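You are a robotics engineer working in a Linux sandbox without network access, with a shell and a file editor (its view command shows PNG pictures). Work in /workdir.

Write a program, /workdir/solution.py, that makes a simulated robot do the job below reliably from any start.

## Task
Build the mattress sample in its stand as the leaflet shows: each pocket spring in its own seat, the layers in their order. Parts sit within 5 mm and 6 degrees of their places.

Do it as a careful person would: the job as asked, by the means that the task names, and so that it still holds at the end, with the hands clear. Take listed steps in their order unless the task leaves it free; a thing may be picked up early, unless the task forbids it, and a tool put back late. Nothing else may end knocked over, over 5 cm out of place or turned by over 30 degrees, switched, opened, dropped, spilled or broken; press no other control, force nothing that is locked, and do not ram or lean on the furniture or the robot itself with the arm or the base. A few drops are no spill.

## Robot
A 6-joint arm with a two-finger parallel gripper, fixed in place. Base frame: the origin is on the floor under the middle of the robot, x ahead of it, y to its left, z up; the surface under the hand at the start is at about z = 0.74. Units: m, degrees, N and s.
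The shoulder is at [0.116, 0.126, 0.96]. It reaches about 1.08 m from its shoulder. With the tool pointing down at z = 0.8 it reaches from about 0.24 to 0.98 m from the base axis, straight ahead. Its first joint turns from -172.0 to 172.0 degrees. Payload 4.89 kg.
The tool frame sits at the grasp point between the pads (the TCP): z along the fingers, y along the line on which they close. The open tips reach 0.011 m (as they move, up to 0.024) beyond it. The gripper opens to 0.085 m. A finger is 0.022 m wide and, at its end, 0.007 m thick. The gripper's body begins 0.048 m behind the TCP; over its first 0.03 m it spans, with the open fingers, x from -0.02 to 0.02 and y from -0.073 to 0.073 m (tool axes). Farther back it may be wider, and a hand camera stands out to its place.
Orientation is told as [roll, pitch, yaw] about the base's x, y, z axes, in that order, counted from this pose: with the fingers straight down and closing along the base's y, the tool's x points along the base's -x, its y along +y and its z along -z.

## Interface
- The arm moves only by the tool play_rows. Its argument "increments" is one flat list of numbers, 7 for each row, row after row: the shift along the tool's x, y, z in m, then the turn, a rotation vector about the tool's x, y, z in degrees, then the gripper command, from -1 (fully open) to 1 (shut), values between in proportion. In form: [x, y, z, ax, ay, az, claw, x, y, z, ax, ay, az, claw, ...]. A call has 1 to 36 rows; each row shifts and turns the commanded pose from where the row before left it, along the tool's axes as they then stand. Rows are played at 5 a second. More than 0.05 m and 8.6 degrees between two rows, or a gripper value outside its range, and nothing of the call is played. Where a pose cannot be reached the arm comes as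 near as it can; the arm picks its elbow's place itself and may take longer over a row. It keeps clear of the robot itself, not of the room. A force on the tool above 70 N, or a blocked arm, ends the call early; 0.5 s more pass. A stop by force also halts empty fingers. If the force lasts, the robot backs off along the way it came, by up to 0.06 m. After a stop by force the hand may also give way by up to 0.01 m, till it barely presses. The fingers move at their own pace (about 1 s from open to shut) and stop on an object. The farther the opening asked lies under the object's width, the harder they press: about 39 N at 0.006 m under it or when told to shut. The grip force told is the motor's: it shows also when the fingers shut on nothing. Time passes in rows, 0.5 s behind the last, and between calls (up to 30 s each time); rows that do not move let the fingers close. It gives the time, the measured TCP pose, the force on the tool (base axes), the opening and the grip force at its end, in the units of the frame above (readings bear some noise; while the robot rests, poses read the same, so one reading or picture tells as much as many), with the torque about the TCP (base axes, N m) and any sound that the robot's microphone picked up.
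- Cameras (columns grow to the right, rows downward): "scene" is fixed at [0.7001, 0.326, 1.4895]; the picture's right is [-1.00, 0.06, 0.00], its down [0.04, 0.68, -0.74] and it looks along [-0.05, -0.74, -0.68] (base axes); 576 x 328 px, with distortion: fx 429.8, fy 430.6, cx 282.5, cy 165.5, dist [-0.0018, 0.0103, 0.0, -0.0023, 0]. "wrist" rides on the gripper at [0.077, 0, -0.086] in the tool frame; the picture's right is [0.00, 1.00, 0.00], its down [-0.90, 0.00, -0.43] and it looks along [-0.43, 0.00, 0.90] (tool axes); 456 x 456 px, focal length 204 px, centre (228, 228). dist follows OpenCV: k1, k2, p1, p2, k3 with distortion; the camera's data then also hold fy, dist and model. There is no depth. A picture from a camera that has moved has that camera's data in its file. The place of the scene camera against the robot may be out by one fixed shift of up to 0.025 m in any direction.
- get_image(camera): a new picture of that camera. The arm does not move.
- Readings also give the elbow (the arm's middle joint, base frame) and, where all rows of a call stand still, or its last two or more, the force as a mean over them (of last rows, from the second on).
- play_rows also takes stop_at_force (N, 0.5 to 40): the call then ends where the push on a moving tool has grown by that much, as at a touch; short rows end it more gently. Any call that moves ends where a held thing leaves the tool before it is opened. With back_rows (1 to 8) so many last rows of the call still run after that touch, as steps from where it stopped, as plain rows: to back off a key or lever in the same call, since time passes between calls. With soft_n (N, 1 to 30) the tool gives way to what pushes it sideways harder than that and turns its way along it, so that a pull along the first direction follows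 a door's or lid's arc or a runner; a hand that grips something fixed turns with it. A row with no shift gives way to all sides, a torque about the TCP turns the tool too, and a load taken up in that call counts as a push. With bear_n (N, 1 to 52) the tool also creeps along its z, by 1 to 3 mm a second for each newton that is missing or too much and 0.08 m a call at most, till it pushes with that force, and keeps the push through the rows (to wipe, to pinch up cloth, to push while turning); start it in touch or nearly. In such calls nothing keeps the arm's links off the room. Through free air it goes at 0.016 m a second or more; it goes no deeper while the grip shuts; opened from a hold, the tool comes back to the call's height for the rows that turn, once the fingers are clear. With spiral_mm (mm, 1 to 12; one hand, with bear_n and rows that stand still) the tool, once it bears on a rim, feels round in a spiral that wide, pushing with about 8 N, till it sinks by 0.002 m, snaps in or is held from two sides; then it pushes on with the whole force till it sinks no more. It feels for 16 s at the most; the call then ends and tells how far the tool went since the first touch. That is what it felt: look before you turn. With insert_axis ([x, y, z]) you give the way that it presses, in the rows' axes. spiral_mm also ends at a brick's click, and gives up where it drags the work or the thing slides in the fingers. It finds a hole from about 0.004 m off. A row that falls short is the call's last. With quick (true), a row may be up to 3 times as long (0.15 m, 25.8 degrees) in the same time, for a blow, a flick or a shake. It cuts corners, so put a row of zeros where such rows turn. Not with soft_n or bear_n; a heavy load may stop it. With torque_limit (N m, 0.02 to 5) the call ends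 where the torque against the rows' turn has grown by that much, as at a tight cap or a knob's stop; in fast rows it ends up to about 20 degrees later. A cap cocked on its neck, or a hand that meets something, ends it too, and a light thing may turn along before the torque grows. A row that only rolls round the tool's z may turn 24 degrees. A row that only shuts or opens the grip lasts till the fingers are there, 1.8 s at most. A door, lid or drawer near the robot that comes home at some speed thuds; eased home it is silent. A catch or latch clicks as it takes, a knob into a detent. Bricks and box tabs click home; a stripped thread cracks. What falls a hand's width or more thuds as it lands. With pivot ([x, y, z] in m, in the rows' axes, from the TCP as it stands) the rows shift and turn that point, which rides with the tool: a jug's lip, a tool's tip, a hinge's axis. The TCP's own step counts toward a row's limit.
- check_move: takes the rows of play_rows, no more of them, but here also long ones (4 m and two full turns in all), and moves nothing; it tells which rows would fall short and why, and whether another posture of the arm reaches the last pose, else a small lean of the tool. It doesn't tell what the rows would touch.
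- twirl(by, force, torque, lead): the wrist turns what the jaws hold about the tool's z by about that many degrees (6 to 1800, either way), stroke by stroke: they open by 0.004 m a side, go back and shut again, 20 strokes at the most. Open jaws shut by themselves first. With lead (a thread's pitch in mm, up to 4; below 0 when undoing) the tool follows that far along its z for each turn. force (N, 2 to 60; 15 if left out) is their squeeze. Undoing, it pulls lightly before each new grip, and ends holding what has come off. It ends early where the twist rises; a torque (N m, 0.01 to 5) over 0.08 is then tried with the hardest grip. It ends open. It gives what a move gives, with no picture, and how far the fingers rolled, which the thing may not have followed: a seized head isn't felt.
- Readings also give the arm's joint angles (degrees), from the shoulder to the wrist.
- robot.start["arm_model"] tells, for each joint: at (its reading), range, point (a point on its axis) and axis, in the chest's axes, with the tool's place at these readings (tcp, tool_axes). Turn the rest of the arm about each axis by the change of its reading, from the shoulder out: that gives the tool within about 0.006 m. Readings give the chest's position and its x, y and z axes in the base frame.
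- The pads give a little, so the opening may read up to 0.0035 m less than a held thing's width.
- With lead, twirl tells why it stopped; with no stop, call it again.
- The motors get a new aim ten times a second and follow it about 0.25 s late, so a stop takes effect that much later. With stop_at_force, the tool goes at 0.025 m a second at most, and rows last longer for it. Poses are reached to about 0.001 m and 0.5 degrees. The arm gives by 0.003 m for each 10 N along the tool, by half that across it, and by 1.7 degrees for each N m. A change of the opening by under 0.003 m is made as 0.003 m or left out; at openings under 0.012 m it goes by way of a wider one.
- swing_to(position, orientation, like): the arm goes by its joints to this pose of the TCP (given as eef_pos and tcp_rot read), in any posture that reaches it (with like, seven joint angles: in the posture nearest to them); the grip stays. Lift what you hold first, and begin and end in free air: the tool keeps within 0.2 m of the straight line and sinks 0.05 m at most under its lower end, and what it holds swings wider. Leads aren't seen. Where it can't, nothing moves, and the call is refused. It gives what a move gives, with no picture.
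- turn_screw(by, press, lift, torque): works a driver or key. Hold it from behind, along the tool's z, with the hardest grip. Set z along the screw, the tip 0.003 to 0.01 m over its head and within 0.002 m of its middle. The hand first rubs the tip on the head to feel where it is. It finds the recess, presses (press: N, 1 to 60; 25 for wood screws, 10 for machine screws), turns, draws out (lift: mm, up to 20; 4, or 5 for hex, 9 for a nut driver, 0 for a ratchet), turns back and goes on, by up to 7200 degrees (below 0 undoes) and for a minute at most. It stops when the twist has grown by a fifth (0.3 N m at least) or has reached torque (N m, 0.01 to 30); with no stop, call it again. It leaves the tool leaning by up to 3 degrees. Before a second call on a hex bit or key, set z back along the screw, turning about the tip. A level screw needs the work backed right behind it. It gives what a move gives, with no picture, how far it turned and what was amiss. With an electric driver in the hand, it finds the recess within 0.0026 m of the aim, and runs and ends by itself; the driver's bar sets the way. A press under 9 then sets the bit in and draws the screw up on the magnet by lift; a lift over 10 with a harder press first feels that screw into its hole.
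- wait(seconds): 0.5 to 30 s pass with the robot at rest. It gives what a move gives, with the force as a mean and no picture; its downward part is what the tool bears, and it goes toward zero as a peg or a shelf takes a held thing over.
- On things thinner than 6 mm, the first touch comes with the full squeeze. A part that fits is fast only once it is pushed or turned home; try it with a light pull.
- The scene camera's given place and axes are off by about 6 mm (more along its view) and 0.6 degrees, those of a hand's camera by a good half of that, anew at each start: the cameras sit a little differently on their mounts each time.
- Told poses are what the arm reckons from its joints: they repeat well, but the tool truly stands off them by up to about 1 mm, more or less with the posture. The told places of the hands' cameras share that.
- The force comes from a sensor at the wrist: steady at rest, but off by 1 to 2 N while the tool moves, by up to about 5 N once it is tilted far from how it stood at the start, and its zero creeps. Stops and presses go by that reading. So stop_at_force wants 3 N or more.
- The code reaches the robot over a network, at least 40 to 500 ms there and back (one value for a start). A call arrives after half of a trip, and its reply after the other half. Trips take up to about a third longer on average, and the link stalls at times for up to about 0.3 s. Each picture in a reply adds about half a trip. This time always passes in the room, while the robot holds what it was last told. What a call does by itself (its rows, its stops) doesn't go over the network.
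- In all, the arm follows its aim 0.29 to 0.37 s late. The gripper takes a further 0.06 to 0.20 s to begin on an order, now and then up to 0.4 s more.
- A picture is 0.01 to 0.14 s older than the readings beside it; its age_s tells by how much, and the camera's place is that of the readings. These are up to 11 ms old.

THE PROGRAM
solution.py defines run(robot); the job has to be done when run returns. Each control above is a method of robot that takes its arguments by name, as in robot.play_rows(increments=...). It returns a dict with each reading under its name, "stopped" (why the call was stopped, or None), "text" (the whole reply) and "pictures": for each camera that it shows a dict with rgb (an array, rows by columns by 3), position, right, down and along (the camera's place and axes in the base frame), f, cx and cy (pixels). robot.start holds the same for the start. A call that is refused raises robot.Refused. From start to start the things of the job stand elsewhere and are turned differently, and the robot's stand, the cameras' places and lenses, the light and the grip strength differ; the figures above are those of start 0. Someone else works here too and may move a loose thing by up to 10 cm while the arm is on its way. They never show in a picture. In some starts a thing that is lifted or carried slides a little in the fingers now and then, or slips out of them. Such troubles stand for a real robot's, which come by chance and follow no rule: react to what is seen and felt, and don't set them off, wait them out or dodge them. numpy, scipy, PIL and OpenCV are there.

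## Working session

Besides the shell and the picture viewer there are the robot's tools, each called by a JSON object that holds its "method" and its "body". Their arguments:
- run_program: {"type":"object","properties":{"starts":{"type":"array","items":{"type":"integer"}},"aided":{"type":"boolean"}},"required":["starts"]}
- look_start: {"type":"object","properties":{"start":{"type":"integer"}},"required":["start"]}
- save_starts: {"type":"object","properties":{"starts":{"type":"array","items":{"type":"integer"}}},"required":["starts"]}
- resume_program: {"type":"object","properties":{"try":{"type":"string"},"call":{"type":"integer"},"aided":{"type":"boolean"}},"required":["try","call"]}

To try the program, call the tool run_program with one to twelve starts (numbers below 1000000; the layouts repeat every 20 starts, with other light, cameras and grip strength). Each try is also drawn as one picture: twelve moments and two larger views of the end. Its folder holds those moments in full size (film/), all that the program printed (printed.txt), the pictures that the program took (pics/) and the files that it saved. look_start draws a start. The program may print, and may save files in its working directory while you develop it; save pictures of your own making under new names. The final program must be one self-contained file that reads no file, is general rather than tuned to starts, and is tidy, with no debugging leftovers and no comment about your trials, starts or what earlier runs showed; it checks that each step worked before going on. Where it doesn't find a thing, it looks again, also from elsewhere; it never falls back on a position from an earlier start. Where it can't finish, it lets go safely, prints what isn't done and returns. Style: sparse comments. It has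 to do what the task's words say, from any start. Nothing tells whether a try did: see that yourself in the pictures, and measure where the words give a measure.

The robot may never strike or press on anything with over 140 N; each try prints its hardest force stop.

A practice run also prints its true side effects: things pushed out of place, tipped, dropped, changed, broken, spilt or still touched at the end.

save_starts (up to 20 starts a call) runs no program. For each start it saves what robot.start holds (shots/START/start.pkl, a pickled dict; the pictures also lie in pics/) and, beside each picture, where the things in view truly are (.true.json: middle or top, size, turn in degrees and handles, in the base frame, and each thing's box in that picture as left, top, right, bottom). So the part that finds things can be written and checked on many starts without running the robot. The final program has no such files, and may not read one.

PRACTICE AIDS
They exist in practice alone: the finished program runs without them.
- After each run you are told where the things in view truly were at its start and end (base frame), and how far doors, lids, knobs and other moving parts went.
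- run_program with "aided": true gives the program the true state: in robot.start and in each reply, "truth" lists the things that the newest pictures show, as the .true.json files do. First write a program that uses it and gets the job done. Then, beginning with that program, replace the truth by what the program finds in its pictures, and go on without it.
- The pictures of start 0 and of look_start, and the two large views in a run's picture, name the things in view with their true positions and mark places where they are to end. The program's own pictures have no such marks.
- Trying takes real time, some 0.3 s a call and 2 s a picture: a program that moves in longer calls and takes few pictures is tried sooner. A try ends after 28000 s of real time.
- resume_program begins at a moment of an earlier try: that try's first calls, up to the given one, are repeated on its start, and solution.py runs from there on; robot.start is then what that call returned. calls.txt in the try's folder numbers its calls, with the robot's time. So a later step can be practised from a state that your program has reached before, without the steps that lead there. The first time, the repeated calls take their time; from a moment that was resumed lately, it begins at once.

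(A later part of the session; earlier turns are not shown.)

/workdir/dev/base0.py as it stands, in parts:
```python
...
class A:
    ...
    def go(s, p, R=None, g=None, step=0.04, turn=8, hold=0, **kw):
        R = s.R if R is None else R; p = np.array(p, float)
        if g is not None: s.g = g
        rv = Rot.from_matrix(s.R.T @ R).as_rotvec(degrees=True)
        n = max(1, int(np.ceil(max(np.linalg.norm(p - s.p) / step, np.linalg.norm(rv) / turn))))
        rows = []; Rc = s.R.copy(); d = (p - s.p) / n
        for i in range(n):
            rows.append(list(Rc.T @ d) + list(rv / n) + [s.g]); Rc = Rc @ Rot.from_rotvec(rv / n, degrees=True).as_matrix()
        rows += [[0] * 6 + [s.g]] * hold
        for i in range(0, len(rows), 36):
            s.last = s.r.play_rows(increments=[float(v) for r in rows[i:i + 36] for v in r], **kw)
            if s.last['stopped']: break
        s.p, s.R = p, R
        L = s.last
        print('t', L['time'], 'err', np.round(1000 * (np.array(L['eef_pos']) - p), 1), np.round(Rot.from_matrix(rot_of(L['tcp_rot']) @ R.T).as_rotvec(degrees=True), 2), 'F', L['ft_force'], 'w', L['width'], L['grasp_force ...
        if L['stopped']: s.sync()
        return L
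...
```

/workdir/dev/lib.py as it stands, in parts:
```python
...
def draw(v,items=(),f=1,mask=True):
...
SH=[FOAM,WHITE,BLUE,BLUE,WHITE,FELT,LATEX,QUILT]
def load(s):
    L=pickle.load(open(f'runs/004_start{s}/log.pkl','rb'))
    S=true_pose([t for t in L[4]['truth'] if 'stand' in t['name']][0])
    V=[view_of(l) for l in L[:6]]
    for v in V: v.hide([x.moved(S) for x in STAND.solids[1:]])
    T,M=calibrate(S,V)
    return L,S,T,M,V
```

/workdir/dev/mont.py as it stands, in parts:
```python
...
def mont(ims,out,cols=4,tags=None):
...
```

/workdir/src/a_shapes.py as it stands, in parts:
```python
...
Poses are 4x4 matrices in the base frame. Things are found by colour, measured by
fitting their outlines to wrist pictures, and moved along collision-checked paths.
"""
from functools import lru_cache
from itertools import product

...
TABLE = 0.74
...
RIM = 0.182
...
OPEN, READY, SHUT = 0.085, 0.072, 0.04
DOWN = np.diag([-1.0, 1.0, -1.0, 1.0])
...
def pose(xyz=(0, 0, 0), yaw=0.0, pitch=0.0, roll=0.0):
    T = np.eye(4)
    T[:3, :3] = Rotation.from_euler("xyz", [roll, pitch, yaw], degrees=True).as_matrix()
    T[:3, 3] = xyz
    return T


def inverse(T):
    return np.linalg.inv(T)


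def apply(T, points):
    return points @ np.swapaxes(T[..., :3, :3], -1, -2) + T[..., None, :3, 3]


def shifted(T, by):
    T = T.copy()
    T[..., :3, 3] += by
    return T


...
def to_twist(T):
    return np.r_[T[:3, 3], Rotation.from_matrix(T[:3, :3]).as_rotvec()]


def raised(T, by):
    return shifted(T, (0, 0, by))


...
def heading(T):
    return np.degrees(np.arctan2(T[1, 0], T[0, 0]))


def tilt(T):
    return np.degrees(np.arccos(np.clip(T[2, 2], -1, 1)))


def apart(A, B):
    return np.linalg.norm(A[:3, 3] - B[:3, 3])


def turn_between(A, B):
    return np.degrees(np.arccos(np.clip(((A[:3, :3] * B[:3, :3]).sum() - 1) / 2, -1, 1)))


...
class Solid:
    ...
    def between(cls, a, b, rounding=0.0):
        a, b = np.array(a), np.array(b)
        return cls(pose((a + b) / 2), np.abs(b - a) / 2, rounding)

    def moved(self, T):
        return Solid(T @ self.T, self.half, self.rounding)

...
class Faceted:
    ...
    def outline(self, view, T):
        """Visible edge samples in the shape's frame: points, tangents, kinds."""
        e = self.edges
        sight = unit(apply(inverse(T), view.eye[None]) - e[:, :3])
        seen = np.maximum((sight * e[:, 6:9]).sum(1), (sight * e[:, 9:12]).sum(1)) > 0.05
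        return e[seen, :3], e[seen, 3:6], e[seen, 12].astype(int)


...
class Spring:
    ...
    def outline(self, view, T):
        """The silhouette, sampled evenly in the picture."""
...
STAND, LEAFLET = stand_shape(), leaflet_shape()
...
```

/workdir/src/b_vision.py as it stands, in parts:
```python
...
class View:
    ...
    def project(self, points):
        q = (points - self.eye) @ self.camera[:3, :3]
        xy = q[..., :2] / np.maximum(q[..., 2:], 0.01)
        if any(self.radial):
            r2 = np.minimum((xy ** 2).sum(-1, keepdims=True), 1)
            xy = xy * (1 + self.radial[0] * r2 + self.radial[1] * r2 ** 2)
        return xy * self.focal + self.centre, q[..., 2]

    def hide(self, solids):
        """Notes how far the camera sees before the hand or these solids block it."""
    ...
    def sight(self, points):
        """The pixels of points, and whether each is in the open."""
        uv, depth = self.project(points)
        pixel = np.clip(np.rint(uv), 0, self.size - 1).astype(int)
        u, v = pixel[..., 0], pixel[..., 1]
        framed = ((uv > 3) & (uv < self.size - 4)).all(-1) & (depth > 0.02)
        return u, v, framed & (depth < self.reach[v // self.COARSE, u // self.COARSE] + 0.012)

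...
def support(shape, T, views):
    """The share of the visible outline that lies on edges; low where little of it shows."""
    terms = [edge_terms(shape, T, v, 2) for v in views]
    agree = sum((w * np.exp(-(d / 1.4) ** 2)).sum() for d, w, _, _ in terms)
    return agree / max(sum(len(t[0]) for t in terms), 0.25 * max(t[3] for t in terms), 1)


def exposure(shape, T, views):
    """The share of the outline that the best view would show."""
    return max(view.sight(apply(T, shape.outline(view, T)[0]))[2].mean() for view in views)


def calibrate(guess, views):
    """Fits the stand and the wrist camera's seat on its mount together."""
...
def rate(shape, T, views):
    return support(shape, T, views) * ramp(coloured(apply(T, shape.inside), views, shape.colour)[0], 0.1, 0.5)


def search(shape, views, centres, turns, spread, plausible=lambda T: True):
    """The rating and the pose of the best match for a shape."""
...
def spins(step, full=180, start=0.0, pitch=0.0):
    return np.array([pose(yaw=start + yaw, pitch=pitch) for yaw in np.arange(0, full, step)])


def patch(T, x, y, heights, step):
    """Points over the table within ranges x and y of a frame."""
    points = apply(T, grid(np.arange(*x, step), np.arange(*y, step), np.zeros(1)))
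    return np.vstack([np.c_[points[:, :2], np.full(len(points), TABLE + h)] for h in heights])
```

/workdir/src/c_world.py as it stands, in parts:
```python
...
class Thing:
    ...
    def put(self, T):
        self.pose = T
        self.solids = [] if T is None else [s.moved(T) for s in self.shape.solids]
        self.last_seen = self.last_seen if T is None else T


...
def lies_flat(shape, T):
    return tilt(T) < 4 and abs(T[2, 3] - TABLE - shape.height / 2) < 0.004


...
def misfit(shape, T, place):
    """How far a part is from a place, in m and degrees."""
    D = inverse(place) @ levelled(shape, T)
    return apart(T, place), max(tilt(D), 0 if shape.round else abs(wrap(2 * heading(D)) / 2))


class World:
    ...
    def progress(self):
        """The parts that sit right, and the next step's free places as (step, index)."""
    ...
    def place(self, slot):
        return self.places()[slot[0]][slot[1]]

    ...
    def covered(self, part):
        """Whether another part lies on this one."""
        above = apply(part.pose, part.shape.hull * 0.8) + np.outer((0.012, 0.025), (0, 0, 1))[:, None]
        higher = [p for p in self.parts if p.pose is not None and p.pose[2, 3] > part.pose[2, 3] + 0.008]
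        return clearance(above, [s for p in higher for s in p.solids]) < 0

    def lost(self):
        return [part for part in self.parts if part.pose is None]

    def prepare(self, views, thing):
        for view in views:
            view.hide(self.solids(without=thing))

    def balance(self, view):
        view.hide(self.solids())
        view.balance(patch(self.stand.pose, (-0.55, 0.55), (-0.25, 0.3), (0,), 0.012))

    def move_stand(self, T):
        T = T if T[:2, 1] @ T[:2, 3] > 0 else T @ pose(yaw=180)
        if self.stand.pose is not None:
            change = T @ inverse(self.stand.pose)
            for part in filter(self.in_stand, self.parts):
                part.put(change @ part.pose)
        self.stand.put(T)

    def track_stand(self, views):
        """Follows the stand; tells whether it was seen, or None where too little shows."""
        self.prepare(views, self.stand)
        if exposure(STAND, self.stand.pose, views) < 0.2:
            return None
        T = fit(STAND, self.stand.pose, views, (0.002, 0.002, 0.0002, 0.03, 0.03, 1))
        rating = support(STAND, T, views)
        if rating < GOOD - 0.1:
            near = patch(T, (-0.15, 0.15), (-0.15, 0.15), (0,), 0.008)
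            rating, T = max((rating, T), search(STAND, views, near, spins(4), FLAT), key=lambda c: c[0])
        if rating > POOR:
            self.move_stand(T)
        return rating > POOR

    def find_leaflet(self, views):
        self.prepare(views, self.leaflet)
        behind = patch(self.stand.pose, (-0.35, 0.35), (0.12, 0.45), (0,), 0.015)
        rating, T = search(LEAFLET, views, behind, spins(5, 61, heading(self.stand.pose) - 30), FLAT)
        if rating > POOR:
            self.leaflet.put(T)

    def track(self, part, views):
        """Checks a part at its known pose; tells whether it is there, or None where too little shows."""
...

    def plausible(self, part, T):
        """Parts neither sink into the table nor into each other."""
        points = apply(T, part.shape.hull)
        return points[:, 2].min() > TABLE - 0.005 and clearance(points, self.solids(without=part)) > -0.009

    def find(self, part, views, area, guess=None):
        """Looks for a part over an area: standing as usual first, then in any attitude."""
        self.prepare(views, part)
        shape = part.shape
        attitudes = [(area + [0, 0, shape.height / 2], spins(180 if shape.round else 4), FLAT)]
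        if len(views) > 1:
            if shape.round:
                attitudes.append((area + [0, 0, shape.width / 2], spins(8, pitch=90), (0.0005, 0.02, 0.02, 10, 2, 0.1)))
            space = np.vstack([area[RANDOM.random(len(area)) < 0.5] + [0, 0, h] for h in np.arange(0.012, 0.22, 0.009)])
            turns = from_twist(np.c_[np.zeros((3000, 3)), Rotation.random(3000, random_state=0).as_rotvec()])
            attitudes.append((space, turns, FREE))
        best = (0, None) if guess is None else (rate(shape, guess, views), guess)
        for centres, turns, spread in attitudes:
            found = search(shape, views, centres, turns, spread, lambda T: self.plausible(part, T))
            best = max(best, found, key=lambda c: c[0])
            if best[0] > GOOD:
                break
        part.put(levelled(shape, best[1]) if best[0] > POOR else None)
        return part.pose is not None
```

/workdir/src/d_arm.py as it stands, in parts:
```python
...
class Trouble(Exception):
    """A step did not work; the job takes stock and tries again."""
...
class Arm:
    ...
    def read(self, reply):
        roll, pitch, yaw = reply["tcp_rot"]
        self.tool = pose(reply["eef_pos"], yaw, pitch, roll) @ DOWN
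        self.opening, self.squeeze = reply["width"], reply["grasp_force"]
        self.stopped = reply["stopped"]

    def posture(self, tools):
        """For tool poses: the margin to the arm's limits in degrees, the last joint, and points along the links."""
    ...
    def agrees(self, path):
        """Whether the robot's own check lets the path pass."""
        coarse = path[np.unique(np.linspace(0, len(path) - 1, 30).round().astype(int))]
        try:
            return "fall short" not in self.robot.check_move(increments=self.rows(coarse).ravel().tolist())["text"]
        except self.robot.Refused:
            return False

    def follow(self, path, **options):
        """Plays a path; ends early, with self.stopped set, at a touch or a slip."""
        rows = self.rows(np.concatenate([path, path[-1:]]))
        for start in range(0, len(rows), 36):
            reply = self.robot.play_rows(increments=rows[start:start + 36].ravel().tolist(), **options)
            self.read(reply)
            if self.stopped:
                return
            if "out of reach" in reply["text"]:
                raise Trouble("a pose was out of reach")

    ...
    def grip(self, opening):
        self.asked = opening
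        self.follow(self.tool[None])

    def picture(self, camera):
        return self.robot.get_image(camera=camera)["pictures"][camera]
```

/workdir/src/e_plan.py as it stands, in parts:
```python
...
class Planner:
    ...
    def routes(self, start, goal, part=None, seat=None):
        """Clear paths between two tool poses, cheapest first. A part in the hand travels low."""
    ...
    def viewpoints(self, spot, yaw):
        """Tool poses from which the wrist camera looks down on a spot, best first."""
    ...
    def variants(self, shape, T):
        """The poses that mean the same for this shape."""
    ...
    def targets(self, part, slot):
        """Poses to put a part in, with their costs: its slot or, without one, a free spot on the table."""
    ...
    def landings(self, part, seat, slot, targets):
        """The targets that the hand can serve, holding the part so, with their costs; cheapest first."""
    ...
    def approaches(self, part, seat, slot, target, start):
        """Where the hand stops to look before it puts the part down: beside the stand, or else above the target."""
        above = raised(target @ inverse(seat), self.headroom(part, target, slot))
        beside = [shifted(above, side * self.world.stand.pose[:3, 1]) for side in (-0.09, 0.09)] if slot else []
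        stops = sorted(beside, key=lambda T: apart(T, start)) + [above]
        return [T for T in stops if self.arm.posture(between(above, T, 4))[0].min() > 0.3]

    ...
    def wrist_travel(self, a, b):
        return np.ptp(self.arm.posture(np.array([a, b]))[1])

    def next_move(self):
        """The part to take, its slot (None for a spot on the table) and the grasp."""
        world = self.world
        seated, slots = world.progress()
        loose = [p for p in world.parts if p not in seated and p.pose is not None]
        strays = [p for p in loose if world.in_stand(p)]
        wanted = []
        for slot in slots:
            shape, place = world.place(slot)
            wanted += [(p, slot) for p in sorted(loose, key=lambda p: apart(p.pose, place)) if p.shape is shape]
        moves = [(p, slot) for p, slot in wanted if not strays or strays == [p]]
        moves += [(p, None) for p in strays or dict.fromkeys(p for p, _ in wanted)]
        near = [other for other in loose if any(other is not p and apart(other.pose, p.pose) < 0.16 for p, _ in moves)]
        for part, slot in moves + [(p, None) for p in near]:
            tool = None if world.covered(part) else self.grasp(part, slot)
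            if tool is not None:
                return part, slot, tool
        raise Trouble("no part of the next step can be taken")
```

```bash
cd /workdir && cat > src/f_job.py <<'E'


# ---------------------------------------------------------------- the job

class Job:
    ROUNDS = 32
    # Spots in the stand's frame to look at, each with the hand's yaw against the stand.
    NEAR = ((-0.3, 0.07, 90), (0, 0.07, 90), (0.3, 0.07, 90), (0.12, 0, 180), (-0.12, 0, 0))
    WIDE = ((-0.5, 0.15, 30), (-0.3, -0.2, 60), (0, -0.22, 90), (0.3, -0.2, 120), (0.5, 0.15, 150), (0, 0.2, 160))

    def __init__(self, robot):
        self.arm, self.world = Arm(robot), World()
        self.planner = Planner(self.arm, self.world)
        self.mount = None
        self.held = self.seat = None
        self.unsure = True

    # ---- moving

    def mind(self, touch_expected=False):
        """Checks the move just made for a slip or a collision."""
        arm, part = self.arm, self.held
        if part:
            part.put(arm.tool @ self.seat)
            if arm.squeeze < 0.7:
                self.held = None
                part.put(None)
                raise Trouble(f"the {part.shape.name} slipped out of the fingers")
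        if arm.stopped and not touch_expected:
            raise Trouble(f"the arm stopped: {arm.stopped}")

    def go(self, goal, step=0.02):
        self.arm.go(goal, step)
        self.mind()

    def feel(self, goal):
        """Moves slowly; tells how far short of the goal a touch ended the move."""
        touched = self.arm.feel(goal)
        self.mind(touch_expected=True)
        return apart(self.arm.tool, goal) if touched else 0.0

    def travel(self, goals):
        """Takes a clear route to the first goal that has one; tells whether there was any."""
        for goal in goals:
            for path in islice(self.planner.routes(self.arm.tool, goal, self.held, self.seat), 0, 40, 7):
                if self.arm.agrees(path):
                    self.arm.follow(path)
                    self.mind()
                    return True
        return False

    def rise(self, height):
        """Goes straight up, as far as the arm reaches."""
        for z in np.arange(height - self.arm.tool[2, 3], 0.005, -0.02):
            if self.arm.posture(between(self.arm.tool, raised(self.arm.tool, z), 8))[0].min() > -0.5:
                return self.go(raised(self.arm.tool, z))

    # ---- looking

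    def view(self):
        view = View(self.arm.picture("wrist"), self.arm.tool, self.arm.opening, self.mount)
        if self.world.stand.pose is not None:
            self.world.balance(view)
        return view

    def views_of(self, spots):
        stand = self.world.stand.pose
        return [self.view() for x, y, yaw in spots
                if self.travel(self.planner.viewpoints((stand @ pose((x, y, 0)))[:3, 3], heading(stand) + yaw))]

    def find_stand(self):
        """Takes a hint from the scene camera, and sweeps the table where that does not lead to the stand."""
        table = patch(pose(), (-0.6, 1.1), (-1.1, 1.1), (0,), 0.012)
        self.rise(1.06)
        for azimuth in (None, -45, 0, -85, 40, 80):
            if azimuth is not None:
                self.travel(self.planner.viewpoints((pose(yaw=azimuth) @ pose((0.6, 0, 0)))[:3, 3], azimuth))
            for camera in ("scene", "wrist"):
                view = self.view() if camera == "wrist" else View(self.arm.picture(camera))
                view.balance(patch(self.arm.tool, (-0.3, 0.3), (-0.3, 0.3), (0,), 0.03))
                rating, T = search(STAND, [view], table, spins(4), FLAT)
                if rating > 0.4 and self.confirm_stand(T):
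                    return
        raise Trouble("the stand was not found")

    def confirm_stand(self, hint):
        outward = hint[:3, 1] * np.sign(hint[:2, 1] @ hint[:2, 3])
        self.travel(self.planner.viewpoints(hint[:3, 3], np.degrees(np.arctan2(outward[1], outward[0]))))
        view = self.view()
        view.balance(patch(hint, (-0.4, 0.4), (-0.2, 0.2), (0,), 0.03))
        rating, T = search(STAND, [view], patch(hint, (-0.1, 0.1), (-0.1, 0.1), (0,), 0.007), spins(4), FLAT)
        if rating > POOR:
            self.world.move_stand(T)
        return rating > POOR

    def survey(self):
        """Looks at everything from several sides, and further afield for what is missing."""
        world = self.world
        if world.stand.pose is None:
            self.find_stand()
        views = self.views_of(self.NEAR)
        if len(views) < 2:
            raise Trouble("the hand has no way to its viewpoints")
        if self.mount is None:
            world.prepare(views, world.stand)
            T, mount = calibrate(world.stand.pose, views)
            if support(STAND, T, views) > GOOD:
                self.mount = mount
                world.move_stand(T)
        if self.mount is None or not world.track_stand(views):
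            world.stand.put(None)
            raise Trouble("the stand is not where it was seen")
        world.take_stock(views)
        for part in world.lost():
            if part.pose is None and part.last_seen is not None:
                x, y = (inverse(world.stand.pose) @ part.last_seen)[:2, 3]
                views += self.views_of([(x + dx, min(y + dy, 0.2), yaw) for dx, dy, yaw in ((-0.1, 0, 20), (0, -0.1, 90), (0.1, 0, 160))])
                world.take_stock(views[-6:])
        if world.lost():
            world.take_stock(views[:5] + self.views_of(self.WIDE))
        self.unsure = False

    def look(self):
        """Checks the part in the hand, the stand and the parts near the hand in a new picture."""
        world, view = self.world, self.view()
        if self.held:
            self.measure_held(view)
        if world.track_stand([view]) is False:
            raise Trouble("the stand is not where it was seen")
        for part in world.parts:
            if part is not self.held and part.pose is not None and not world.covered(part):
                if np.linalg.norm((part.pose - view.tool)[:2, 3]) < 0.17 and world.track(part, [view]) is False:
                    self.unsure = True

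    def between_fingers(self, part, guess, view, spread):
        """The rating and the pose of a part in or next to the grip."""
        self.world.prepare([view], part)
        slides = [(0, 0), (0, 0.006)] + [(x, 0) for x in (-0.006, 0.006)]
        guesses = [shifted(guess, view.tool[:3, :3] @ (x, 0, z)) for x, z in slides if not z or spread[2] > 0.001]
        best = (0, guess)
        for T in guesses:
            T = fit(part.shape, T, [view], spread, (10, 7, 4, 3, 2, 2))
            best = max(best, (support(part.shape, T, [view]) - 0.04 * (best[0] > 0), T), key=lambda c: c[0])
            if best[0] > 0.85:
                break
        return best

    def measure_held(self, view):
        shape = self.held.shape
        spread = (0.004, 0.004, 0.005, 3, 3, 0.01) if shape.round else (0.002, 0.002, 0.005, 0.3, 3, 1)
        rating, T = self.between_fingers(self.held, view.tool @ self.seat, view, spread)
        if rating < POOR:
            raise Trouble(f"the {shape.name} is not in the fingers as it was taken")
        self.seat = inverse(view.tool) @ T
        self.held.put(T)

    # ---- handling

    def reach_next(self):
        """Brings the open hand above the next part, following it if it has been moved."""
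        arm = self.arm
        looked_at = None
        for _ in range(5):
            part, slot, tool = self.planner.next_move()
            hover = raised(tool, HOVER)
            if part is looked_at and apart(arm.tool, hover) < 0.012 and turn_between(arm.tool, hover) < 6:
                return part, slot, tool
            arm.asked = READY
            if not self.travel([hover]):
                raise Trouble(f"there is no clear way to the {part.shape.name}")
            self.look()
            looked_at = part
            if part.pose is None:
                raise Trouble(f"the {part.shape.name} is not where it was seen")
        raise Trouble("the next part does not stay where it was seen")

    def pick(self, part, tool):
        arm, shape = self.arm, part.shape
        self.go(raised(tool, HOVER))
        if self.feel(tool) > 0.003:
            raise Trouble(f"the hand met something on its way down to the {shape.name}")
        spread = (0.004, 0.004, 0.0003, 0.1, 0.1, 1) if lies_flat(shape, part.pose) else (0.003, 0.003, 0.003, 2, 2, 2)
        rating, T = self.between_fingers(part, part.pose, self.view(), spread)
        if rating < POOR or apart(T, part.pose) > 0.006:
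            raise Trouble(f"the {shape.name} is not where it was seen")
        arm.grip(SHUT)
        if arm.squeeze < 0.7:
            raise Trouble(f"the fingers closed on nothing instead of the {shape.name}")
        options = [inverse(arm.tool) @ variant for variant in self.planner.variants(shape, T)]
        seat = max(options, key=lambda seat: seat[1, 1] - (seat[:3, 2] @ seat[:3, 3] > 0 and shape.round))
        seat[1, 3] = 0
        self.held, self.seat = part, seat
        self.go(raised(arm.tool, LIFT), 0.01)

    def carry(self, slot):
        """Takes the held part to where it can move in; gives the target, or None if there is no way."""
        part, planner = self.held, self.planner
        options = planner.landings(part, self.seat, slot, planner.targets(part, slot))
        for _, target in sorted(options, key=lambda o: o[0] + planner.wrist_travel(self.arm.tool, o[1] @ inverse(self.seat)) / 300):
            if self.travel(planner.approaches(part, self.seat, slot, target, self.arm.tool)):
                return target
        return None

    def insert(self, slot, target):
        """Lowers the held part into its slot; tells whether it sits right there."""
        part, shape = self.held, self.held.shape

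        def tool_at(height):
            places = [T for _, T in self.planner.targets(part, slot)]
            return raised(min(places, key=lambda T: turn_between(T, target)), height) @ inverse(self.seat)

        self.look()
        headroom = self.planner.headroom(part, target, slot)
        if not self.travel([tool_at(headroom)]):
            return False
        entry = 0.016 if shape.round else max(headroom - 0.014, 0.012)
        for _ in range(3):
            self.go(tool_at(headroom))
            short = self.feel(tool_at(entry))
            if not short:
                self.look()
                self.go(tool_at(entry))
                self.feel(tool_at(-0.001))
            self.measure_held(self.view())
            off, turn = misfit(shape, part.pose, self.world.place(slot)[1])
            if off < 0.003 and turn < 3:
                return True
            print(f"The {shape.name} stopped {1000 * off:.0f} mm and {turn:.0f} degrees off its place; lifting it again.")
            self.go(raised(self.arm.tool, tool_at(headroom)[2, 3] - self.arm.tool[2, 3]), 0.01)
            self.look()
        return False

    def set_aside(self):
        """Puts the held part on a free spot of the table, or else down where it is."""
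        part = self.held
        target = self.carry(None)
        if target is None:
            lowest = apply(part.pose, part.shape.hull)[:, 2].min()
            self.feel(raised(self.arm.tool, TABLE - lowest))
        else:
            try:
                self.measure_held(self.view())
            except Trouble as trouble:
                print(f"Putting it down as it is: {trouble}.")
            self.go(raised(target, 0.03) @ inverse(self.seat))
            self.feel(raised(target, -0.001) @ inverse(self.seat))
        self.release()

    def release(self):
        self.held = self.seat = None
        self.arm.grip(READY)
        self.rise(self.arm.tool[2, 3] + HOVER)

    def transfer(self):
        part, slot, tool = self.reach_next()
        self.pick(part, tool)
        target = self.carry(slot) if slot else None
        if target is not None and self.insert(slot, target):
            self.release()
        else:
            self.set_aside()
        self.look()

    def back_off(self):
        """Leaves the hand empty and clear of the things."""
        if self.held:
            self.rise(self.arm.tool[2, 3] + LIFT)
            self.set_aside()
        elif self.arm.asked != READY:
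            self.arm.grip(READY)
        self.rise(max(self.arm.tool[2, 3], TABLE + RIM + 0.04))

    def done(self):
        return self.world.stand.pose is not None and not self.unsure and not self.world.progress()[1]

    def build(self):
        troubled = False
        for _ in range(self.ROUNDS):
            try:
                if troubled:
                    self.back_off()
                    troubled = False
                if self.unsure:
                    self.survey()
                if self.done():
                    return
                self.transfer()
                self.planner.whim = 0.0
            except Trouble as trouble:
                print(f"Taking stock again: {trouble}.")
                troubled = self.unsure = True
                self.planner.whim += 0.5

    def finish(self):
        try:
            self.back_off()
            self.rise(1.06)
        except Trouble as trouble:
            print(f"While leaving: {trouble}.")
        seated = [] if self.world.stand.pose is None else self.world.progress()[0]
        missing = [part.shape.name for part in self.world.parts if part not in seated]
        print("Not in place: " + ", ".join(missing) + "." if missing else "The sample is built.")


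def run(robot):
    job = Job(robot)
    job.build()
    job.finish()
E
python3 - <<'E'
p='/workdir/src/a_shapes.py';s=open(p).read()
s=s.replace("from itertools import product","from itertools import islice, product")
open(p,'w').write(s)
p='/workdir/src/c_world.py';s=open(p).read()
s=s.replace('''    def plausible(self''','''    def take_stock(self, views):
        """Checks the known things in views from several sides, and searches them for the others."""
        if self.leaflet.pose is None:
            self.find_leaflet(views)
        area = patch(self.stand.pose, (-0.75, 0.75), (-0.4, 0.55), (0,), 0.008)
        for part in self.parts[::-1]:
            if part.pose is not None:
                self.track(part, views)
        for part in sorted(self.lost(), key=lambda p: (p.shape.colour == "white", p.shape.round)):
            self.find(part, views, area, part.last_seen)

    def plausible(self''')
s=s.replace("best = (0, None) if guess is None else (rate(shape, guess, views), guess)","best = (rate(shape, guess, views), guess) if guess is not None and self.plausible(part, guess) else (0, None)")
open(p,'w').write(s)
E
cat > src/z_debug.py <<'E'


# ================================================================ DEV ONLY
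import pickle, time, traceback, builtins
_LOG, _OUT = [], open("debug.txt", "w")
def dbg(*a):
    _OUT.write(" ".join(str(x) for x in a) + "\n"); _OUT.flush()
def print(*a):
    builtins.print(*a); dbg("PRINT", *a)
def mm(v): return np.round(np.asarray(v) * 1000, 1).tolist()
class _Spy:
    def __init__(s, r): s.r, s.start, s.Refused, s.truth, s.t, s.n = r, r.start, r.Refused, None, 0, 0
    def play_rows(s, **k):
        r = s.r.play_rows(**k); s.t = r["time"]; s.last = r; s.n += 1
        if r["stopped"] or "out of reach" in r["text"]: dbg("   stop", s.n, r["stopped"], r["eef_pos"], r["ft_force"], r["width"], r["grasp_force"], "" if r["stopped"] else r["text"][:200])
        return r
    def check_move(s, **k):
        r = s.r.check_move(**k); s.n += 1
        if "fall short" in r["text"]: dbg("   check", r["text"][:150])
        return r
    def get_image(s, **k):
        r = s.r.get_image(**k); s.truth = r.get("truth"); s.pic = r["pictures"][k["camera"]]; s.n += 1
        return r
def _wrap(cls, name, after):
    f = getattr(cls, name)
    def g(self, *a, **k):
        r = f(self, *a, **k); after(self, r, *a); return r
    setattr(cls, name, g)
def _true(shape, T):
    ts = [t for t in (SPY.truth or [])[:8] if t["name"] in getattr(shape, "name", "stand") or (shape.round and "spring" in t["name"])]
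    if T is None or not ts: return ""
    t = min(ts, key=lambda t: np.linalg.norm(t["centre"] - T[:3, 3]))
    return f"err {mm((T[:3, 3] - t['centre']) @ JOB.world.stand.pose[:3, :3])} tilt {t['tilt']}"
def _rel(T):
    if T is None: return None
    D = inverse(JOB.world.stand.pose) @ T
    return f"{mm(D[:3, 3])} yaw {heading(D):.1f} tilt {tilt(D):.1f}"
def _view(job, v):
    import inspect
    tag = [f.function for f in inspect.stack()[2:4]]
    _LOG.append(dict(cam="wrist", pic=SPY.pic, tool=job.arm.tool, width=job.arm.opening, truth=SPY.truth, mount=job.mount, tag=tag[0] + "<" + tag[1], call=SPY.n,
                     poses=[t.pose for t in (job.world.stand, job.world.leaflet, *job.world.parts)], held=job.held and job.world.parts.index(job.held), seat=job.seat))
    cam = inverse(job.arm.tool @ pose((.077, 0, -.086)) @ pose(pitch=-25.5) @ pose(yaw=90)) @ v.told
    dbg(f" pic {len(_LOG) - 1} call {SPY.n} t {SPY.t} {tag} z {job.arm.tool[2, 3]:.3f} w {job.arm.opening} f {job.arm.squeeze} cam {mm(cam[:3, 3])}")
_wrap(Job, "view", _view)
_wrap(Job, "measure_held", lambda j, r, v: dbg("   held", mm(j.seat[:3, 3]), np.round(np.degrees(to_twist(DOWN @ j.seat)[3:]), 1).tolist(), "at", _rel(j.held.pose), _true(j.held.shape, j.held.pose)))
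_wrap(Job, "between_fingers", lambda j, r, p, *a: dbg(f"   fingers {r[0]:.2f}"))
_wrap(Job, "go", lambda j, r, g, *a: dbg("   go", mm((inverse(g) @ j.arm.tool)[:3, 3]), np.round(np.degrees(to_twist(inverse(g) @ j.arm.tool)[3:]), 2).tolist()))
_wrap(Job, "feel", lambda j, r, g: dbg("   feel", mm((inverse(g) @ j.arm.tool)[:3, 3]), np.round(np.degrees(to_twist(inverse(g) @ j.arm.tool)[3:]), 2).tolist(), SPY.last["ft_force"]))
_wrap(Job, "survey", lambda j, r: dbg("SURVEY mount", mm(j.mount[:3, 3]), "stand", mm(j.world.stand.pose[:2, 3]), "leaflet", _rel(j.world.leaflet.pose), *[f"\n    {p.shape.name} {_rel(p.pose)} {_true(p.shape, p.pose)}" for p in j.world.parts]))
_wrap(World, "track", lambda w, r, p, v: r is not None and len(v) == 1 and dbg("   track", p.shape.name, r, _rel(p.pose), p.pose is not None and f"{support(p.shape, p.pose, v):.2f}", _true(p.shape, p.pose)))
_wrap(World, "find", lambda w, r, p, v, *a: dbg("   find", p.shape.name, len(v), _rel(p.pose), p.pose is not None and f"{rate(p.shape, p.pose, v):.2f}", _true(p.shape, p.pose)))
_wrap(World, "track_stand", lambda w, r, v: r is not None and dbg("   stand", r, mm(w.stand.pose[:2, 3]), f"{heading(w.stand.pose):.2f} {support(STAND, w.stand.pose, v):.2f} exp {exposure(STAND, w.stand.pose, v):.2f}"))
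_wrap(Planner, "next_move", lambda p, r: dbg("MOVE", r[0].shape.name, r[1], "tool in part", mm((inverse(r[0].pose) @ r[2])[:3, 3]), f"lean {180 - tilt(r[2]):.0f}"))
def run(robot):
    global SPY, JOB
    SPY = _Spy(robot); t0 = time.process_time()
    JOB = Job(SPY)
    try:
        JOB.build(); JOB.finish()
    except Exception:
        print(traceback.format_exc()[-900:])
    dbg("END t", SPY.t, "cpu", round(time.process_time() - t0), "pics", len(_LOG))
    pickle.dump(_LOG, open("log.pkl", "wb"))
E
cat > build.sh <<'E'
#!/bin/sh
cd /workdir
if [ "$1" = dev ]; then cat src/[a-z]_*.py > solution.py; else cat src/[a-y]_*.py > solution.py; fi
python3 -m py_compile solution.py && wc -l solution.py
E
chmod +x build.sh; ./build.sh dev
```

```text
1376 solution.py
```

{"method": "run_program", "body": {"starts": [4,17], "aided": true}}

```text
start 4: the program ran to its end; ended at 2616 s after 1098 calls; force stops 0; side effects: none; picture: runs/007_start4/film.png
truly, at the start (base frame, m): base foam middle [0.627, 0.483, 0.752], turned -151.0 degrees; pocket spring middle [0.715, 0.126, 0.79], turned -9.0 degrees; pocket spring middle [0.731, 0.219, 0.79], turned 7.0 degrees; pocket spring middle [0.772, 0.019, 0.79], turned -81.0 degrees; pocket spring middle [0.69, 0.043, 0.79], turned -35.0 degrees; felt pad middle [0.672, -0.23, 0.748], turned 163.0 degrees; latex layer middle [0.621, 0.31, 0.752], turned 0.0 degrees; quilted top middle [0.663, -0.104, 0.753], turned -1.0 degrees; sample stand middle [0.57, 0.1, 0.831], turned -90.0 degrees
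truly, at the end (base frame, m): base foam middle [0.42, 0.198, 0.752], turned 90.0 degrees; pocket spring middle [0.715, 0.126, 0.79], turned -9.0 degrees; pocket spring middle [0.731, 0.219, 0.79], turned 7.0 degrees; pocket spring middle [0.772, 0.019, 0.79], turned -81.0 degrees; pocket spring middle [0.69, 0.043, 0.79], turned -35.0 degrees; felt pad middle [0.672, -0.23, 0.748], turned 163.0 degrees; latex layer middle [0.621, 0.31, 0.752], turned 0.0 degrees; quilted top middle [0.663, -0.104, 0.753], turned -1.0 degrees; sample stand middle [0.57, 0.1, 0.831], turned -90.0 degrees
not in the fingers as it was taken.
Putting it down as it is: the base foam is not in the fingers as it was taken.
Taking stock again: the next part does not stay where it was seen.
Taking stock again: the next part does not stay where it was seen.
Taking stock again: the next part does not stay where it was seen.
Taking stock again: the base foam is not in the fingers as it was taken.
Putting it down as it is: the base foam is not in the fingers as it was taken.
Taking stock again: the base foam is not in the fingers as it was taken.
Putting it down as it is: the base foam is not in the fingers as it was taken.
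Taking stock again: the base foam is not in the fingers as it was taken.
Putting it down as it is: the base foam is not in the fingers as it was taken.
Taking stock again: the next part does not stay where it was seen.
Taking stock again: the next part does not stay where it was seen.
Taking stock again: the next part does not stay where it was seen.
Taking stock again: the base foam is not in the fingers as it was taken.
Putting it down as it is: the base foam is not in the fingers as it was taken.
Taking stock again: the next part does not stay where it was seen.
Taking stock again: the next part does not stay where it was seen.
Taking stock again: the next part does not stay where it was seen.
Taking stock again: the next part does not stay where it was seen.
Taking stock again: the next part does not stay where it was seen.
Taking stock again: the next part does not stay where it was seen.
Taking stock again: the next part does not stay where it was seen.
Taking stock again: the base foam is not in the fingers as it was taken.
Putting it down as it is: the base foam is not in the fingers as it was taken.
Taking stock again: the next part does not stay where it was seen.
Taking stock again: the next part does not stay where it was seen.
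Taking stock again: the base foam is not in the fingers as it was taken.
Putting it down as it is: the base foam is not in the fingers as it was taken.
Taking stock again: the next part does not stay where it was seen.
Taking stock again: the next part does not stay where it was seen.
Taking stock again: the base foam is not in the fingers as it was taken.
Putting it down as it is: the base foam is not in the fingers as it was taken.
Taking stock again: the next part does not stay where it was seen.
Not in place: base foam, white spring, blue spring, blue spring, white spring, felt pad, latex layer, quilted top.

start 17: the program ran to its end; ended at 2710 s after 1159 calls; force stops 0; side effects: none; picture: runs/007_start17/film.png
truly, at the start (base frame, m): base foam middle [0.63, 0.409, 0.752], turned 157.0 degrees; pocket spring middle [0.693, -0.03, 0.79], turned -109.0 degrees; pocket spring middle [0.753, 0.129, 0.79], turned 66.0 degrees; pocket spring middle [0.739, -0.111, 0.79], turned -168.0 degrees; pocket spring middle [0.803, 0.013, 0.79], turned 150.0 degrees; felt pad middle [0.593, -0.358, 0.748], turned 27.0 degrees; latex layer middle [0.64, 0.217, 0.752], turned 0.0 degrees; quilted top middle [0.613, -0.225, 0.753], turned -2.0 degrees; sample stand middle [0.57, 0.0, 0.831], turned -90.0 degrees
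truly, at the end (base frame, m): base foam middle [0.421, 0.201, 0.752], turned 90.0 degrees; pocket spring middle [0.693, -0.03, 0.79], turned -109.0 degrees; pocket spring middle [0.753, 0.129, 0.79], turned 66.0 degrees; pocket spring middle [0.739, -0.111, 0.79], turned -168.0 degrees; pocket spring middle [0.803, 0.013, 0.79], turned 150.0 degrees; felt pad middle [0.593, -0.358, 0.748], turned 27.0 degrees; latex layer middle [0.64, 0.217, 0.752], turned 0.0 degrees; quilted top middle [0.613, -0.225, 0.753], turned -2.0 degrees; sample stand middle [0.57, 0.0, 0.831], turned -90.0 degrees
 as it was taken.
Putting it down as it is: the base foam is not in the fingers as it was taken.
Taking stock again: the base foam is not in the fingers as it was taken.
Putting it down as it is: the base foam is not in the fingers as it was taken.
Taking stock again: the next part does not stay where it was seen.
Taking stock again: the next part does not stay where it was seen.
Taking stock again: the next part does not stay where it was seen.
Taking stock again: the next part does not stay where it was seen.
Taking stock again: the base foam is not in the fingers as it was taken.
Putting it down as it is: the base foam is not in the fingers as it was taken.
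Taking stock again: the base foam is not in the fingers as it was taken.
Putting it down as it is: the base foam is not in the fingers as it was taken.
Taking stock again: the next part does not stay where it was seen.
Taking stock again: the next part does not stay where it was seen.
Taking stock again: the base foam is not in the fingers as it was taken.
Putting it down as it is: the base foam is not in the fingers as it was taken.
Taking stock again: the base foam is not in the fingers as it was taken.
Putting it down as it is: the base foam is not in the fingers as it was taken.
Taking stock again: the next part does not stay where it was seen.
Taking stock again: the base foam is not in the fingers as it was taken.
Putting it down as it is: the base foam is not in the fingers as it was taken.
Taking stock again: the base foam is not in the fingers as it was taken.
Putting it down as it is: the base foam is not in the fingers as it was taken.
Taking stock again: the next part does not stay where it was seen.
Taking stock again: the next part does not stay where it was seen.
Taking stock again: the next part does not stay where it was seen.
Taking stock again: the next part does not stay where it was seen.
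Taking stock again: the base foam is not in the fingers as it was taken.
Putting it down as it is: the base foam is not in the fingers as it was taken.
Taking stock again: the next part does not stay where it was seen.
Taking stock again: the next part does not stay where it was seen.
Taking stock again: the next part does not stay where it was seen.
Taking stock again: the next part does not stay where it was seen.
Taking stock again: the next part does not stay where it was seen.
Not in place: base foam, white spring, blue spring, blue spring, white spring, felt pad, latex layer, quilted top.
```

```bash
cd /workdir; head -75 runs/007_start4/debug.txt | cut -c1-190; tail -1 runs/007_start4/debug.txt
```

```text
   go [0.1, 0.2, 0.1] [0.0, -0.0, 0.0]
 pic 0 call 5 t 7.8 ['confirm_stand', 'find_stand'] z 1.049 w 0.0853 f 0.1 cam [-0.5, 0.2, 0.2]
 pic 1 call 8 t 13.7 ['views_of', 'survey'] z 1.049 w 0.0853 f 0.1 cam [-0.5, 0.3, 0.1]
 pic 2 call 11 t 19.5 ['views_of', 'survey'] z 1.049 w 0.0853 f 0.1 cam [-0.7, 0.5, 0.3]
 pic 3 call 14 t 25.2 ['views_of', 'survey'] z 1.049 w 0.0853 f 0.0 cam [-0.7, 0.5, 0.3]
 pic 4 call 17 t 31.6 ['views_of', 'survey'] z 1.049 w 0.0853 f 0.1 cam [-0.1, -0.5, -0.0]
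 pic 5 call 20 t 40.9 ['views_of', 'survey'] z 1.049 w 0.0853 f 0.0 cam [-0.3, 0.8, 0.1]
PRINT Taking stock again: the stand is not where it was seen.
   go [-0.0, -0.1, -0.5] [0.1, -0.0, -0.0]
 pic 6 call 26 t 51.6 ['confirm_stand', 'find_stand'] z 1.048 w 0.0725 f 0.2 cam [-0.5, 0.2, 0.1]
 pic 7 call 29 t 57.7 ['views_of', 'survey'] z 1.049 w 0.0725 f 0.0 cam [-0.7, 0.4, 0.1]
 pic 8 call 32 t 62.9 ['views_of', 'survey'] z 1.050 w 0.0725 f 0.1 cam [-0.8, 0.3, 0.2]
 pic 9 call 35 t 68.4 ['views_of', 'survey'] z 1.049 w 0.0725 f 0.0 cam [-0.4, 0.2, 0.1]
 pic 10 call 38 t 74.8 ['views_of', 'survey'] z 1.050 w 0.0725 f 0.0 cam [-0.2, -0.6, 0.2]
 pic 11 call 41 t 84.0 ['views_of', 'survey'] z 1.049 w 0.0725 f 0.1 cam [-0.0, 0.7, 0.5]
   stand True [570.6, 99.5] -90.05 0.80 exp 1.00
   find base foam 5 [-382.8, 56.4, 11.1] yaw 118.6 tilt 0.1 0.91 err [0.8, 0.3, -0.6] tilt 0
   find felt pad 5 [330.6, 101.0, 8.1] yaw -107.0 tilt 0.0 0.95 err [1.2, -0.7, -0.2] tilt 0
   find latex layer 5 [-209.4, 50.1, 11.7] yaw 89.8 tilt 0.1 0.84 err [1.2, -0.2, -0.1] tilt 0
   find blue spring 5 [81.0, 201.9, 50.2] yaw 102.3 tilt 0.1 0.92 err [0.8, 0.4, 0.2] tilt 0
   find blue spring 5 [81.0, 201.7, 50.3] yaw -86.2 tilt 0.1 0.92 err [0.8, 0.2, 0.3] tilt 0
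   find quilted top 5 [203.9, 92.0, 12.9] yaw 88.9 tilt 0.1 0.85 err [0.6, -0.6, -0.2] tilt 0
   find white spring 5 [-26.4, 144.7, 50.4] yaw -160.6 tilt 0.2 0.91 err [0.3, 0.3, 0.5] tilt 0
   find white spring 5 [57.0, 119.3, 50.0] yaw -62.3 tilt 0.0 0.92 err [0.7, -0.2, -0.0] tilt 0
SURVEY mount [-2.5, -3.7, -2.3] stand [570.6, 99.5] leaflet [13.9, 292.0, 0.1] yaw 1.3 tilt 0.1 
    base foam [-382.8, 56.4, 11.1] yaw 118.6 tilt 0.1 err [0.8, 0.3, -0.6] tilt 0 
    white spring [-26.4, 144.7, 50.4] yaw -160.6 tilt 0.2 err [0.3, 0.3, 0.5] tilt 0 
    blue spring [81.0, 201.9, 50.2] yaw 102.3 tilt 0.1 err [0.8, 0.4, 0.2] tilt 0 
    blue spring [81.0, 201.7, 50.3] yaw -86.2 tilt 0.1 err [0.8, 0.2, 0.3] tilt 0 
    white spring [57.0, 119.3, 50.0] yaw -62.3 tilt 0.0 err [0.7, -0.2, -0.0] tilt 0 
    felt pad [330.6, 101.0, 8.1] yaw -107.0 tilt 0.0 err [1.2, -0.7, -0.2] tilt 0 
    latex layer [-209.4, 50.1, 11.7] yaw 89.8 tilt 0.1 err [1.2, -0.2, -0.1] tilt 0 
    quilted top [203.9, 92.0, 12.9] yaw 88.9 tilt 0.1 err [0.6, -0.6, -0.2] tilt 0
MOVE base foam (0, 0) tool in part [-0.0, -0.0, 12.0] lean 0
 pic 12 call 44 t 98.8 ['look', 'reach_next'] z 0.839 w 0.0725 f 0.1 cam [-0.8, 0.1, 0.1]
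   track base foam True [-382.8, 56.3, 11.5] yaw 118.6 tilt 0.1 0.87 err [0.8, 0.2, -0.2] tilt 0
MOVE base foam (0, 0) tool in part [0.0, 0.0, 12.0] lean 0
   go [0.6, -0.1, -0.6] [-0.1, -0.0, -0.23]
   feel [-0.2, -0.3, -0.3] [-0.1, -0.0, -0.23] [-0.8, -0.1, 1.1]
 pic 13 call 47 t 106.0 ['pick', 'transfer'] z 0.764 w 0.0725 f 0.1 cam [-0.5, -0.1, -0.2]
   fingers 0.88
   go [0.1, -0.0, -0.3] [-0.0, -0.0, 0.1]
 pic 14 call 53 t 123.6 ['look', 'insert'] z 0.969 w 0.0393 f 3.6 cam [0.4, 0.7, 0.1]
   fingers 0.19
PRINT Taking stock again: the base foam is not in the fingers as it was taken.
   go [0.0, 0.2, -0.2] [0.0, 0.0, -0.0]
 pic 15 call 57 t 132.6 ['set_aside', 'back_off'] z 0.804 w 0.0393 f 4.5 cam [0.3, 0.8, 0.3]
   fingers 0.22
PRINT Putting it down as it is: the base foam is not in the fingers as it was taken.
   go [-0.3, 0.8, 0.2] [0.02, -0.1, -0.02]
   stop 59 stopped in row 8: the force on the tool changed by as much as was asked; the commanded pose now lies on the row's line, as far along as the tool got [0.4203, 0.199, 0.7638] [-0.2,
   feel [-0.3, -0.3, -0.9] [0.02, -0.1, -0.02] [-0.2, -0.2, 1.3]
   go [-0.0, -0.4, 0.5] [-0.0, 0.0, -0.0]
   go [-0.1, -0.5, -0.3] [-0.0, 0.0, -0.0]
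 pic 16 call 65 t 150.9 ['views_of', 'survey'] z 1.049 w 0.072 f 0.1 cam [-0.7, 0.1, -0.3]
 pic 17 call 68 t 156.7 ['views_of', 'survey'] z 1.048 w 0.072 f 0.0 cam [-0.4, 0.3, 0.3]
 pic 18 call 71 t 162.5 ['views_of', 'survey'] z 1.049 w 0.072 f 0.1 cam [-0.7, 0.4, 0.3]
 pic 19 call 74 t 168.8 ['views_of', 'survey'] z 1.048 w 0.072 f 0.1 cam [-0.2, -0.4, -0.3]
 pic 20 call 77 t 178.2 ['views_of', 'survey'] z 1.048 w 0.072 f 0.1 cam [0.0, 0.5, 0.4]
   stand True [570.6, 99.3] -90.04 0.79 exp 1.00
SURVEY mount [-2.5, -3.7, -2.3] stand [570.6, 99.3] leaflet [13.8, 292.0, -0.0] yaw 1.3 tilt 0.1 
    base foam [-98.6, -149.9, 11.9] yaw -0.2 tilt 0.1 err [1.0, -0.3, -0.1] tilt 0 
    white spring [-26.4, 144.6, 50.2] yaw 111.6 tilt 0.1 err [0.4, 0.2, 0.3] tilt 0 
    blue spring [80.9, 201.9, 50.1] yaw 102.3 tilt 0.1 err [0.8, 0.4, 0.2] tilt 0 
    blue spring [80.9, 201.7, 50.2] yaw -86.2 tilt 0.1 err [0.8, 0.2, 0.3] tilt 0 
    white spring [57.0, 119.5, 50.1] yaw 97.5 tilt 0.1 err [0.9, -0.0, 0.1] tilt 0 
    felt pad [330.5, 101.2, 8.1] yaw -107.0 tilt 0.1 err [1.3, -0.4, -0.1] tilt 0 
    latex layer [-209.4, 50.1, 11.8] yaw 89.8 tilt 0.1 err [1.4, -0.2, 0.0] tilt 0 
    quilted top [203.9, 92.1, 12.8] yaw 88.9 tilt 0.1 err [0.6, -0.4, -0.2] tilt 0
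MOVE base foam (0, 0) tool in part [-20.0, -0.0, 12.0] lean 0
 pic 21 call 80 t 185.2 ['look', 'reach_next'] z 0.839 w 0.072 f 0.1 cam [0.4, 0.9, 0.3]
   stand True [570.4, 98.3] -90.26 0.80 exp 0.46
   track base foam True [-99.0, -150.1, 12.1] yaw 0.1 tilt 0.1 0.89 err [1.1, -0.3, -0.0] tilt 0
MOVE base foam (0, 0) tool in part [-0.0, 0.0, 12.0] lean 0
 pic 22 call 83 t 194.9 ['look', 'reach_next'] z 0.839 w 0.072 f 0.0 cam [-0.3, -0.2, -0.1]
END t 2616.0 cpu 162 pics 312
```

```bash
cd /workdir && cat >> dev/lib.py <<'E'
ALL=[STAND,LEAFLET]+SH
def logview(l): return View(l['pic'],l['tool'],l['width'],l['mount'])
def logworld(l):
    W=World()
    for t,T in zip((W.stand,W.leaflet,*W.parts),l['poses']): t.put(T)
    return W
def getlog(r): return pickle.load(open(glob.glob(f'/workdir/runs/{r}/log.pkl')[0],'rb'))
E
cat > dev/show.py <<'E'
from dev.lib import *
# usage: show run idx...  (draws the poses known at the next picture)
L=getlog(sys.argv[1]);ims=[];idx=[int(i) for i in sys.argv[2:]]
for i in idx:
    l=L[i];n=L[min(i+1,len(L)-1)];v=logview(l);P=list(n['poses'])
    if l['held'] is not None: P[l['held']+2]=l['tool']@(n['seat'] if n['held']==l['held'] else l['seat'])
    elif n['held'] is not None: P[n['held']+2]=l['poses'][n['held']+2]
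    v.hide([])
    im=draw(v,[],1,False)
    for k,(s,T) in enumerate(zip(ALL,P)):
        if T is None: continue
        v.hide([x.moved(U) for j,(u,U) in enumerate(zip(ALL,P)) if j!=k and U is not None for x in u.solids])
        p=apply(T,s.outline(v,T)[0]);uv=v.project(p)[0][v.sight(p)[2]]
        for q in uv: cv2.circle(im,tuple(int(x) for x in np.rint(q*16)),10,(0,0,255),-1,cv2.LINE_AA,4)
    ims.append(im)
mont(ims,'pics/w.png',min(4,len(ims)),tags=[f"{i} {L[i]['tag']}" for i in idx])
E
python3 -m dev.show 007_start4 3 13 14 15
cat src/[a-y]_*.py > solution.py; cat >> solution.py <<'E'
def run(robot):
    a = Arm(robot); cmd = a.tool.copy()
    NOM = inverse(pose((.077, 0, -.086)) @ pose(pitch=-25.5) @ pose(yaw=90))
    f = lambda T: np.round(to_twist(inverse(cmd) @ T) * [1e3, 1e3, 1e3, 57.3, 57.3, 57.3], 2).tolist()
    out = open('o.txt', 'w')
    moves = [pose(), pose((0,0,.03)), pose((0.001,0,0)), pose(yaw=.3), pose(yaw=.3), pose(yaw=-.6), pose((0,.1,0), yaw=60), pose((0,0,.05)), pose((0,0,-.05)), pose((.1,0,0), yaw=-120), pose((-0.0005,0,0)), pose(pitch=.3)]
    for m in moves:
        a.tool = cmd; cmd = cmd @ m; a.go(cmd); r1 = f(a.tool)
        c = f(View(a.picture('wrist')).told @ NOM)
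        a.read(robot.wait(seconds=1)); r2 = f(a.tool)
        print(r1, r2, c, file=out)
    out.close()
E
```

```text
(no output)
```

{"method": "run_program", "body": {"starts": [4], "aided": true}}

```text
start 4: the program ran to its end; ended at 56 s after 36 calls; force stops 0; side effects: none; picture: runs/008_start4/film.png
truly, at the start (base frame, m): base foam middle [0.627, 0.483, 0.752], turned -151.0 degrees; pocket spring middle [0.715, 0.126, 0.79], turned -9.0 degrees; pocket spring middle [0.731, 0.219, 0.79], turned 7.0 degrees; pocket spring middle [0.772, 0.019, 0.79], turned -81.0 degrees; pocket spring middle [0.69, 0.043, 0.79], turned -35.0 degrees; felt pad middle [0.672, -0.23, 0.748], turned 163.0 degrees; latex layer middle [0.621, 0.31, 0.752], turned 0.0 degrees; quilted top middle [0.663, -0.104, 0.753], turned -1.0 degrees; sample stand middle [0.57, 0.1, 0.831], turned -90.0 degrees
truly, at the end (base frame, m): base foam middle [0.627, 0.483, 0.752], turned -151.0 degrees; pocket spring middle [0.715, 0.126, 0.79], turned -9.0 degrees; pocket spring middle [0.731, 0.219, 0.79], turned 7.0 degrees; pocket spring middle [0.772, 0.019, 0.79], turned -81.0 degrees; pocket spring middle [0.69, 0.043, 0.79], turned -35.0 degrees; felt pad middle [0.672, -0.23, 0.748], turned 163.0 degrees; latex layer middle [0.621, 0.31, 0.752], turned 0.0 degrees; quilted top middle [0.663, -0.104, 0.753], turned -1.0 degrees; pole cap middle [0.53, 0.745, 0.749], turned 0.0 degrees; thread guide bar middle [0.62, 0.66, 0.748], turned 0.0 degrees; cone spindle middle [0.59, 0.745, 0.787], turned 0.0 degrees; cone spindle middle [0.65, 0.745, 0.787], turned 0.0 degrees
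```

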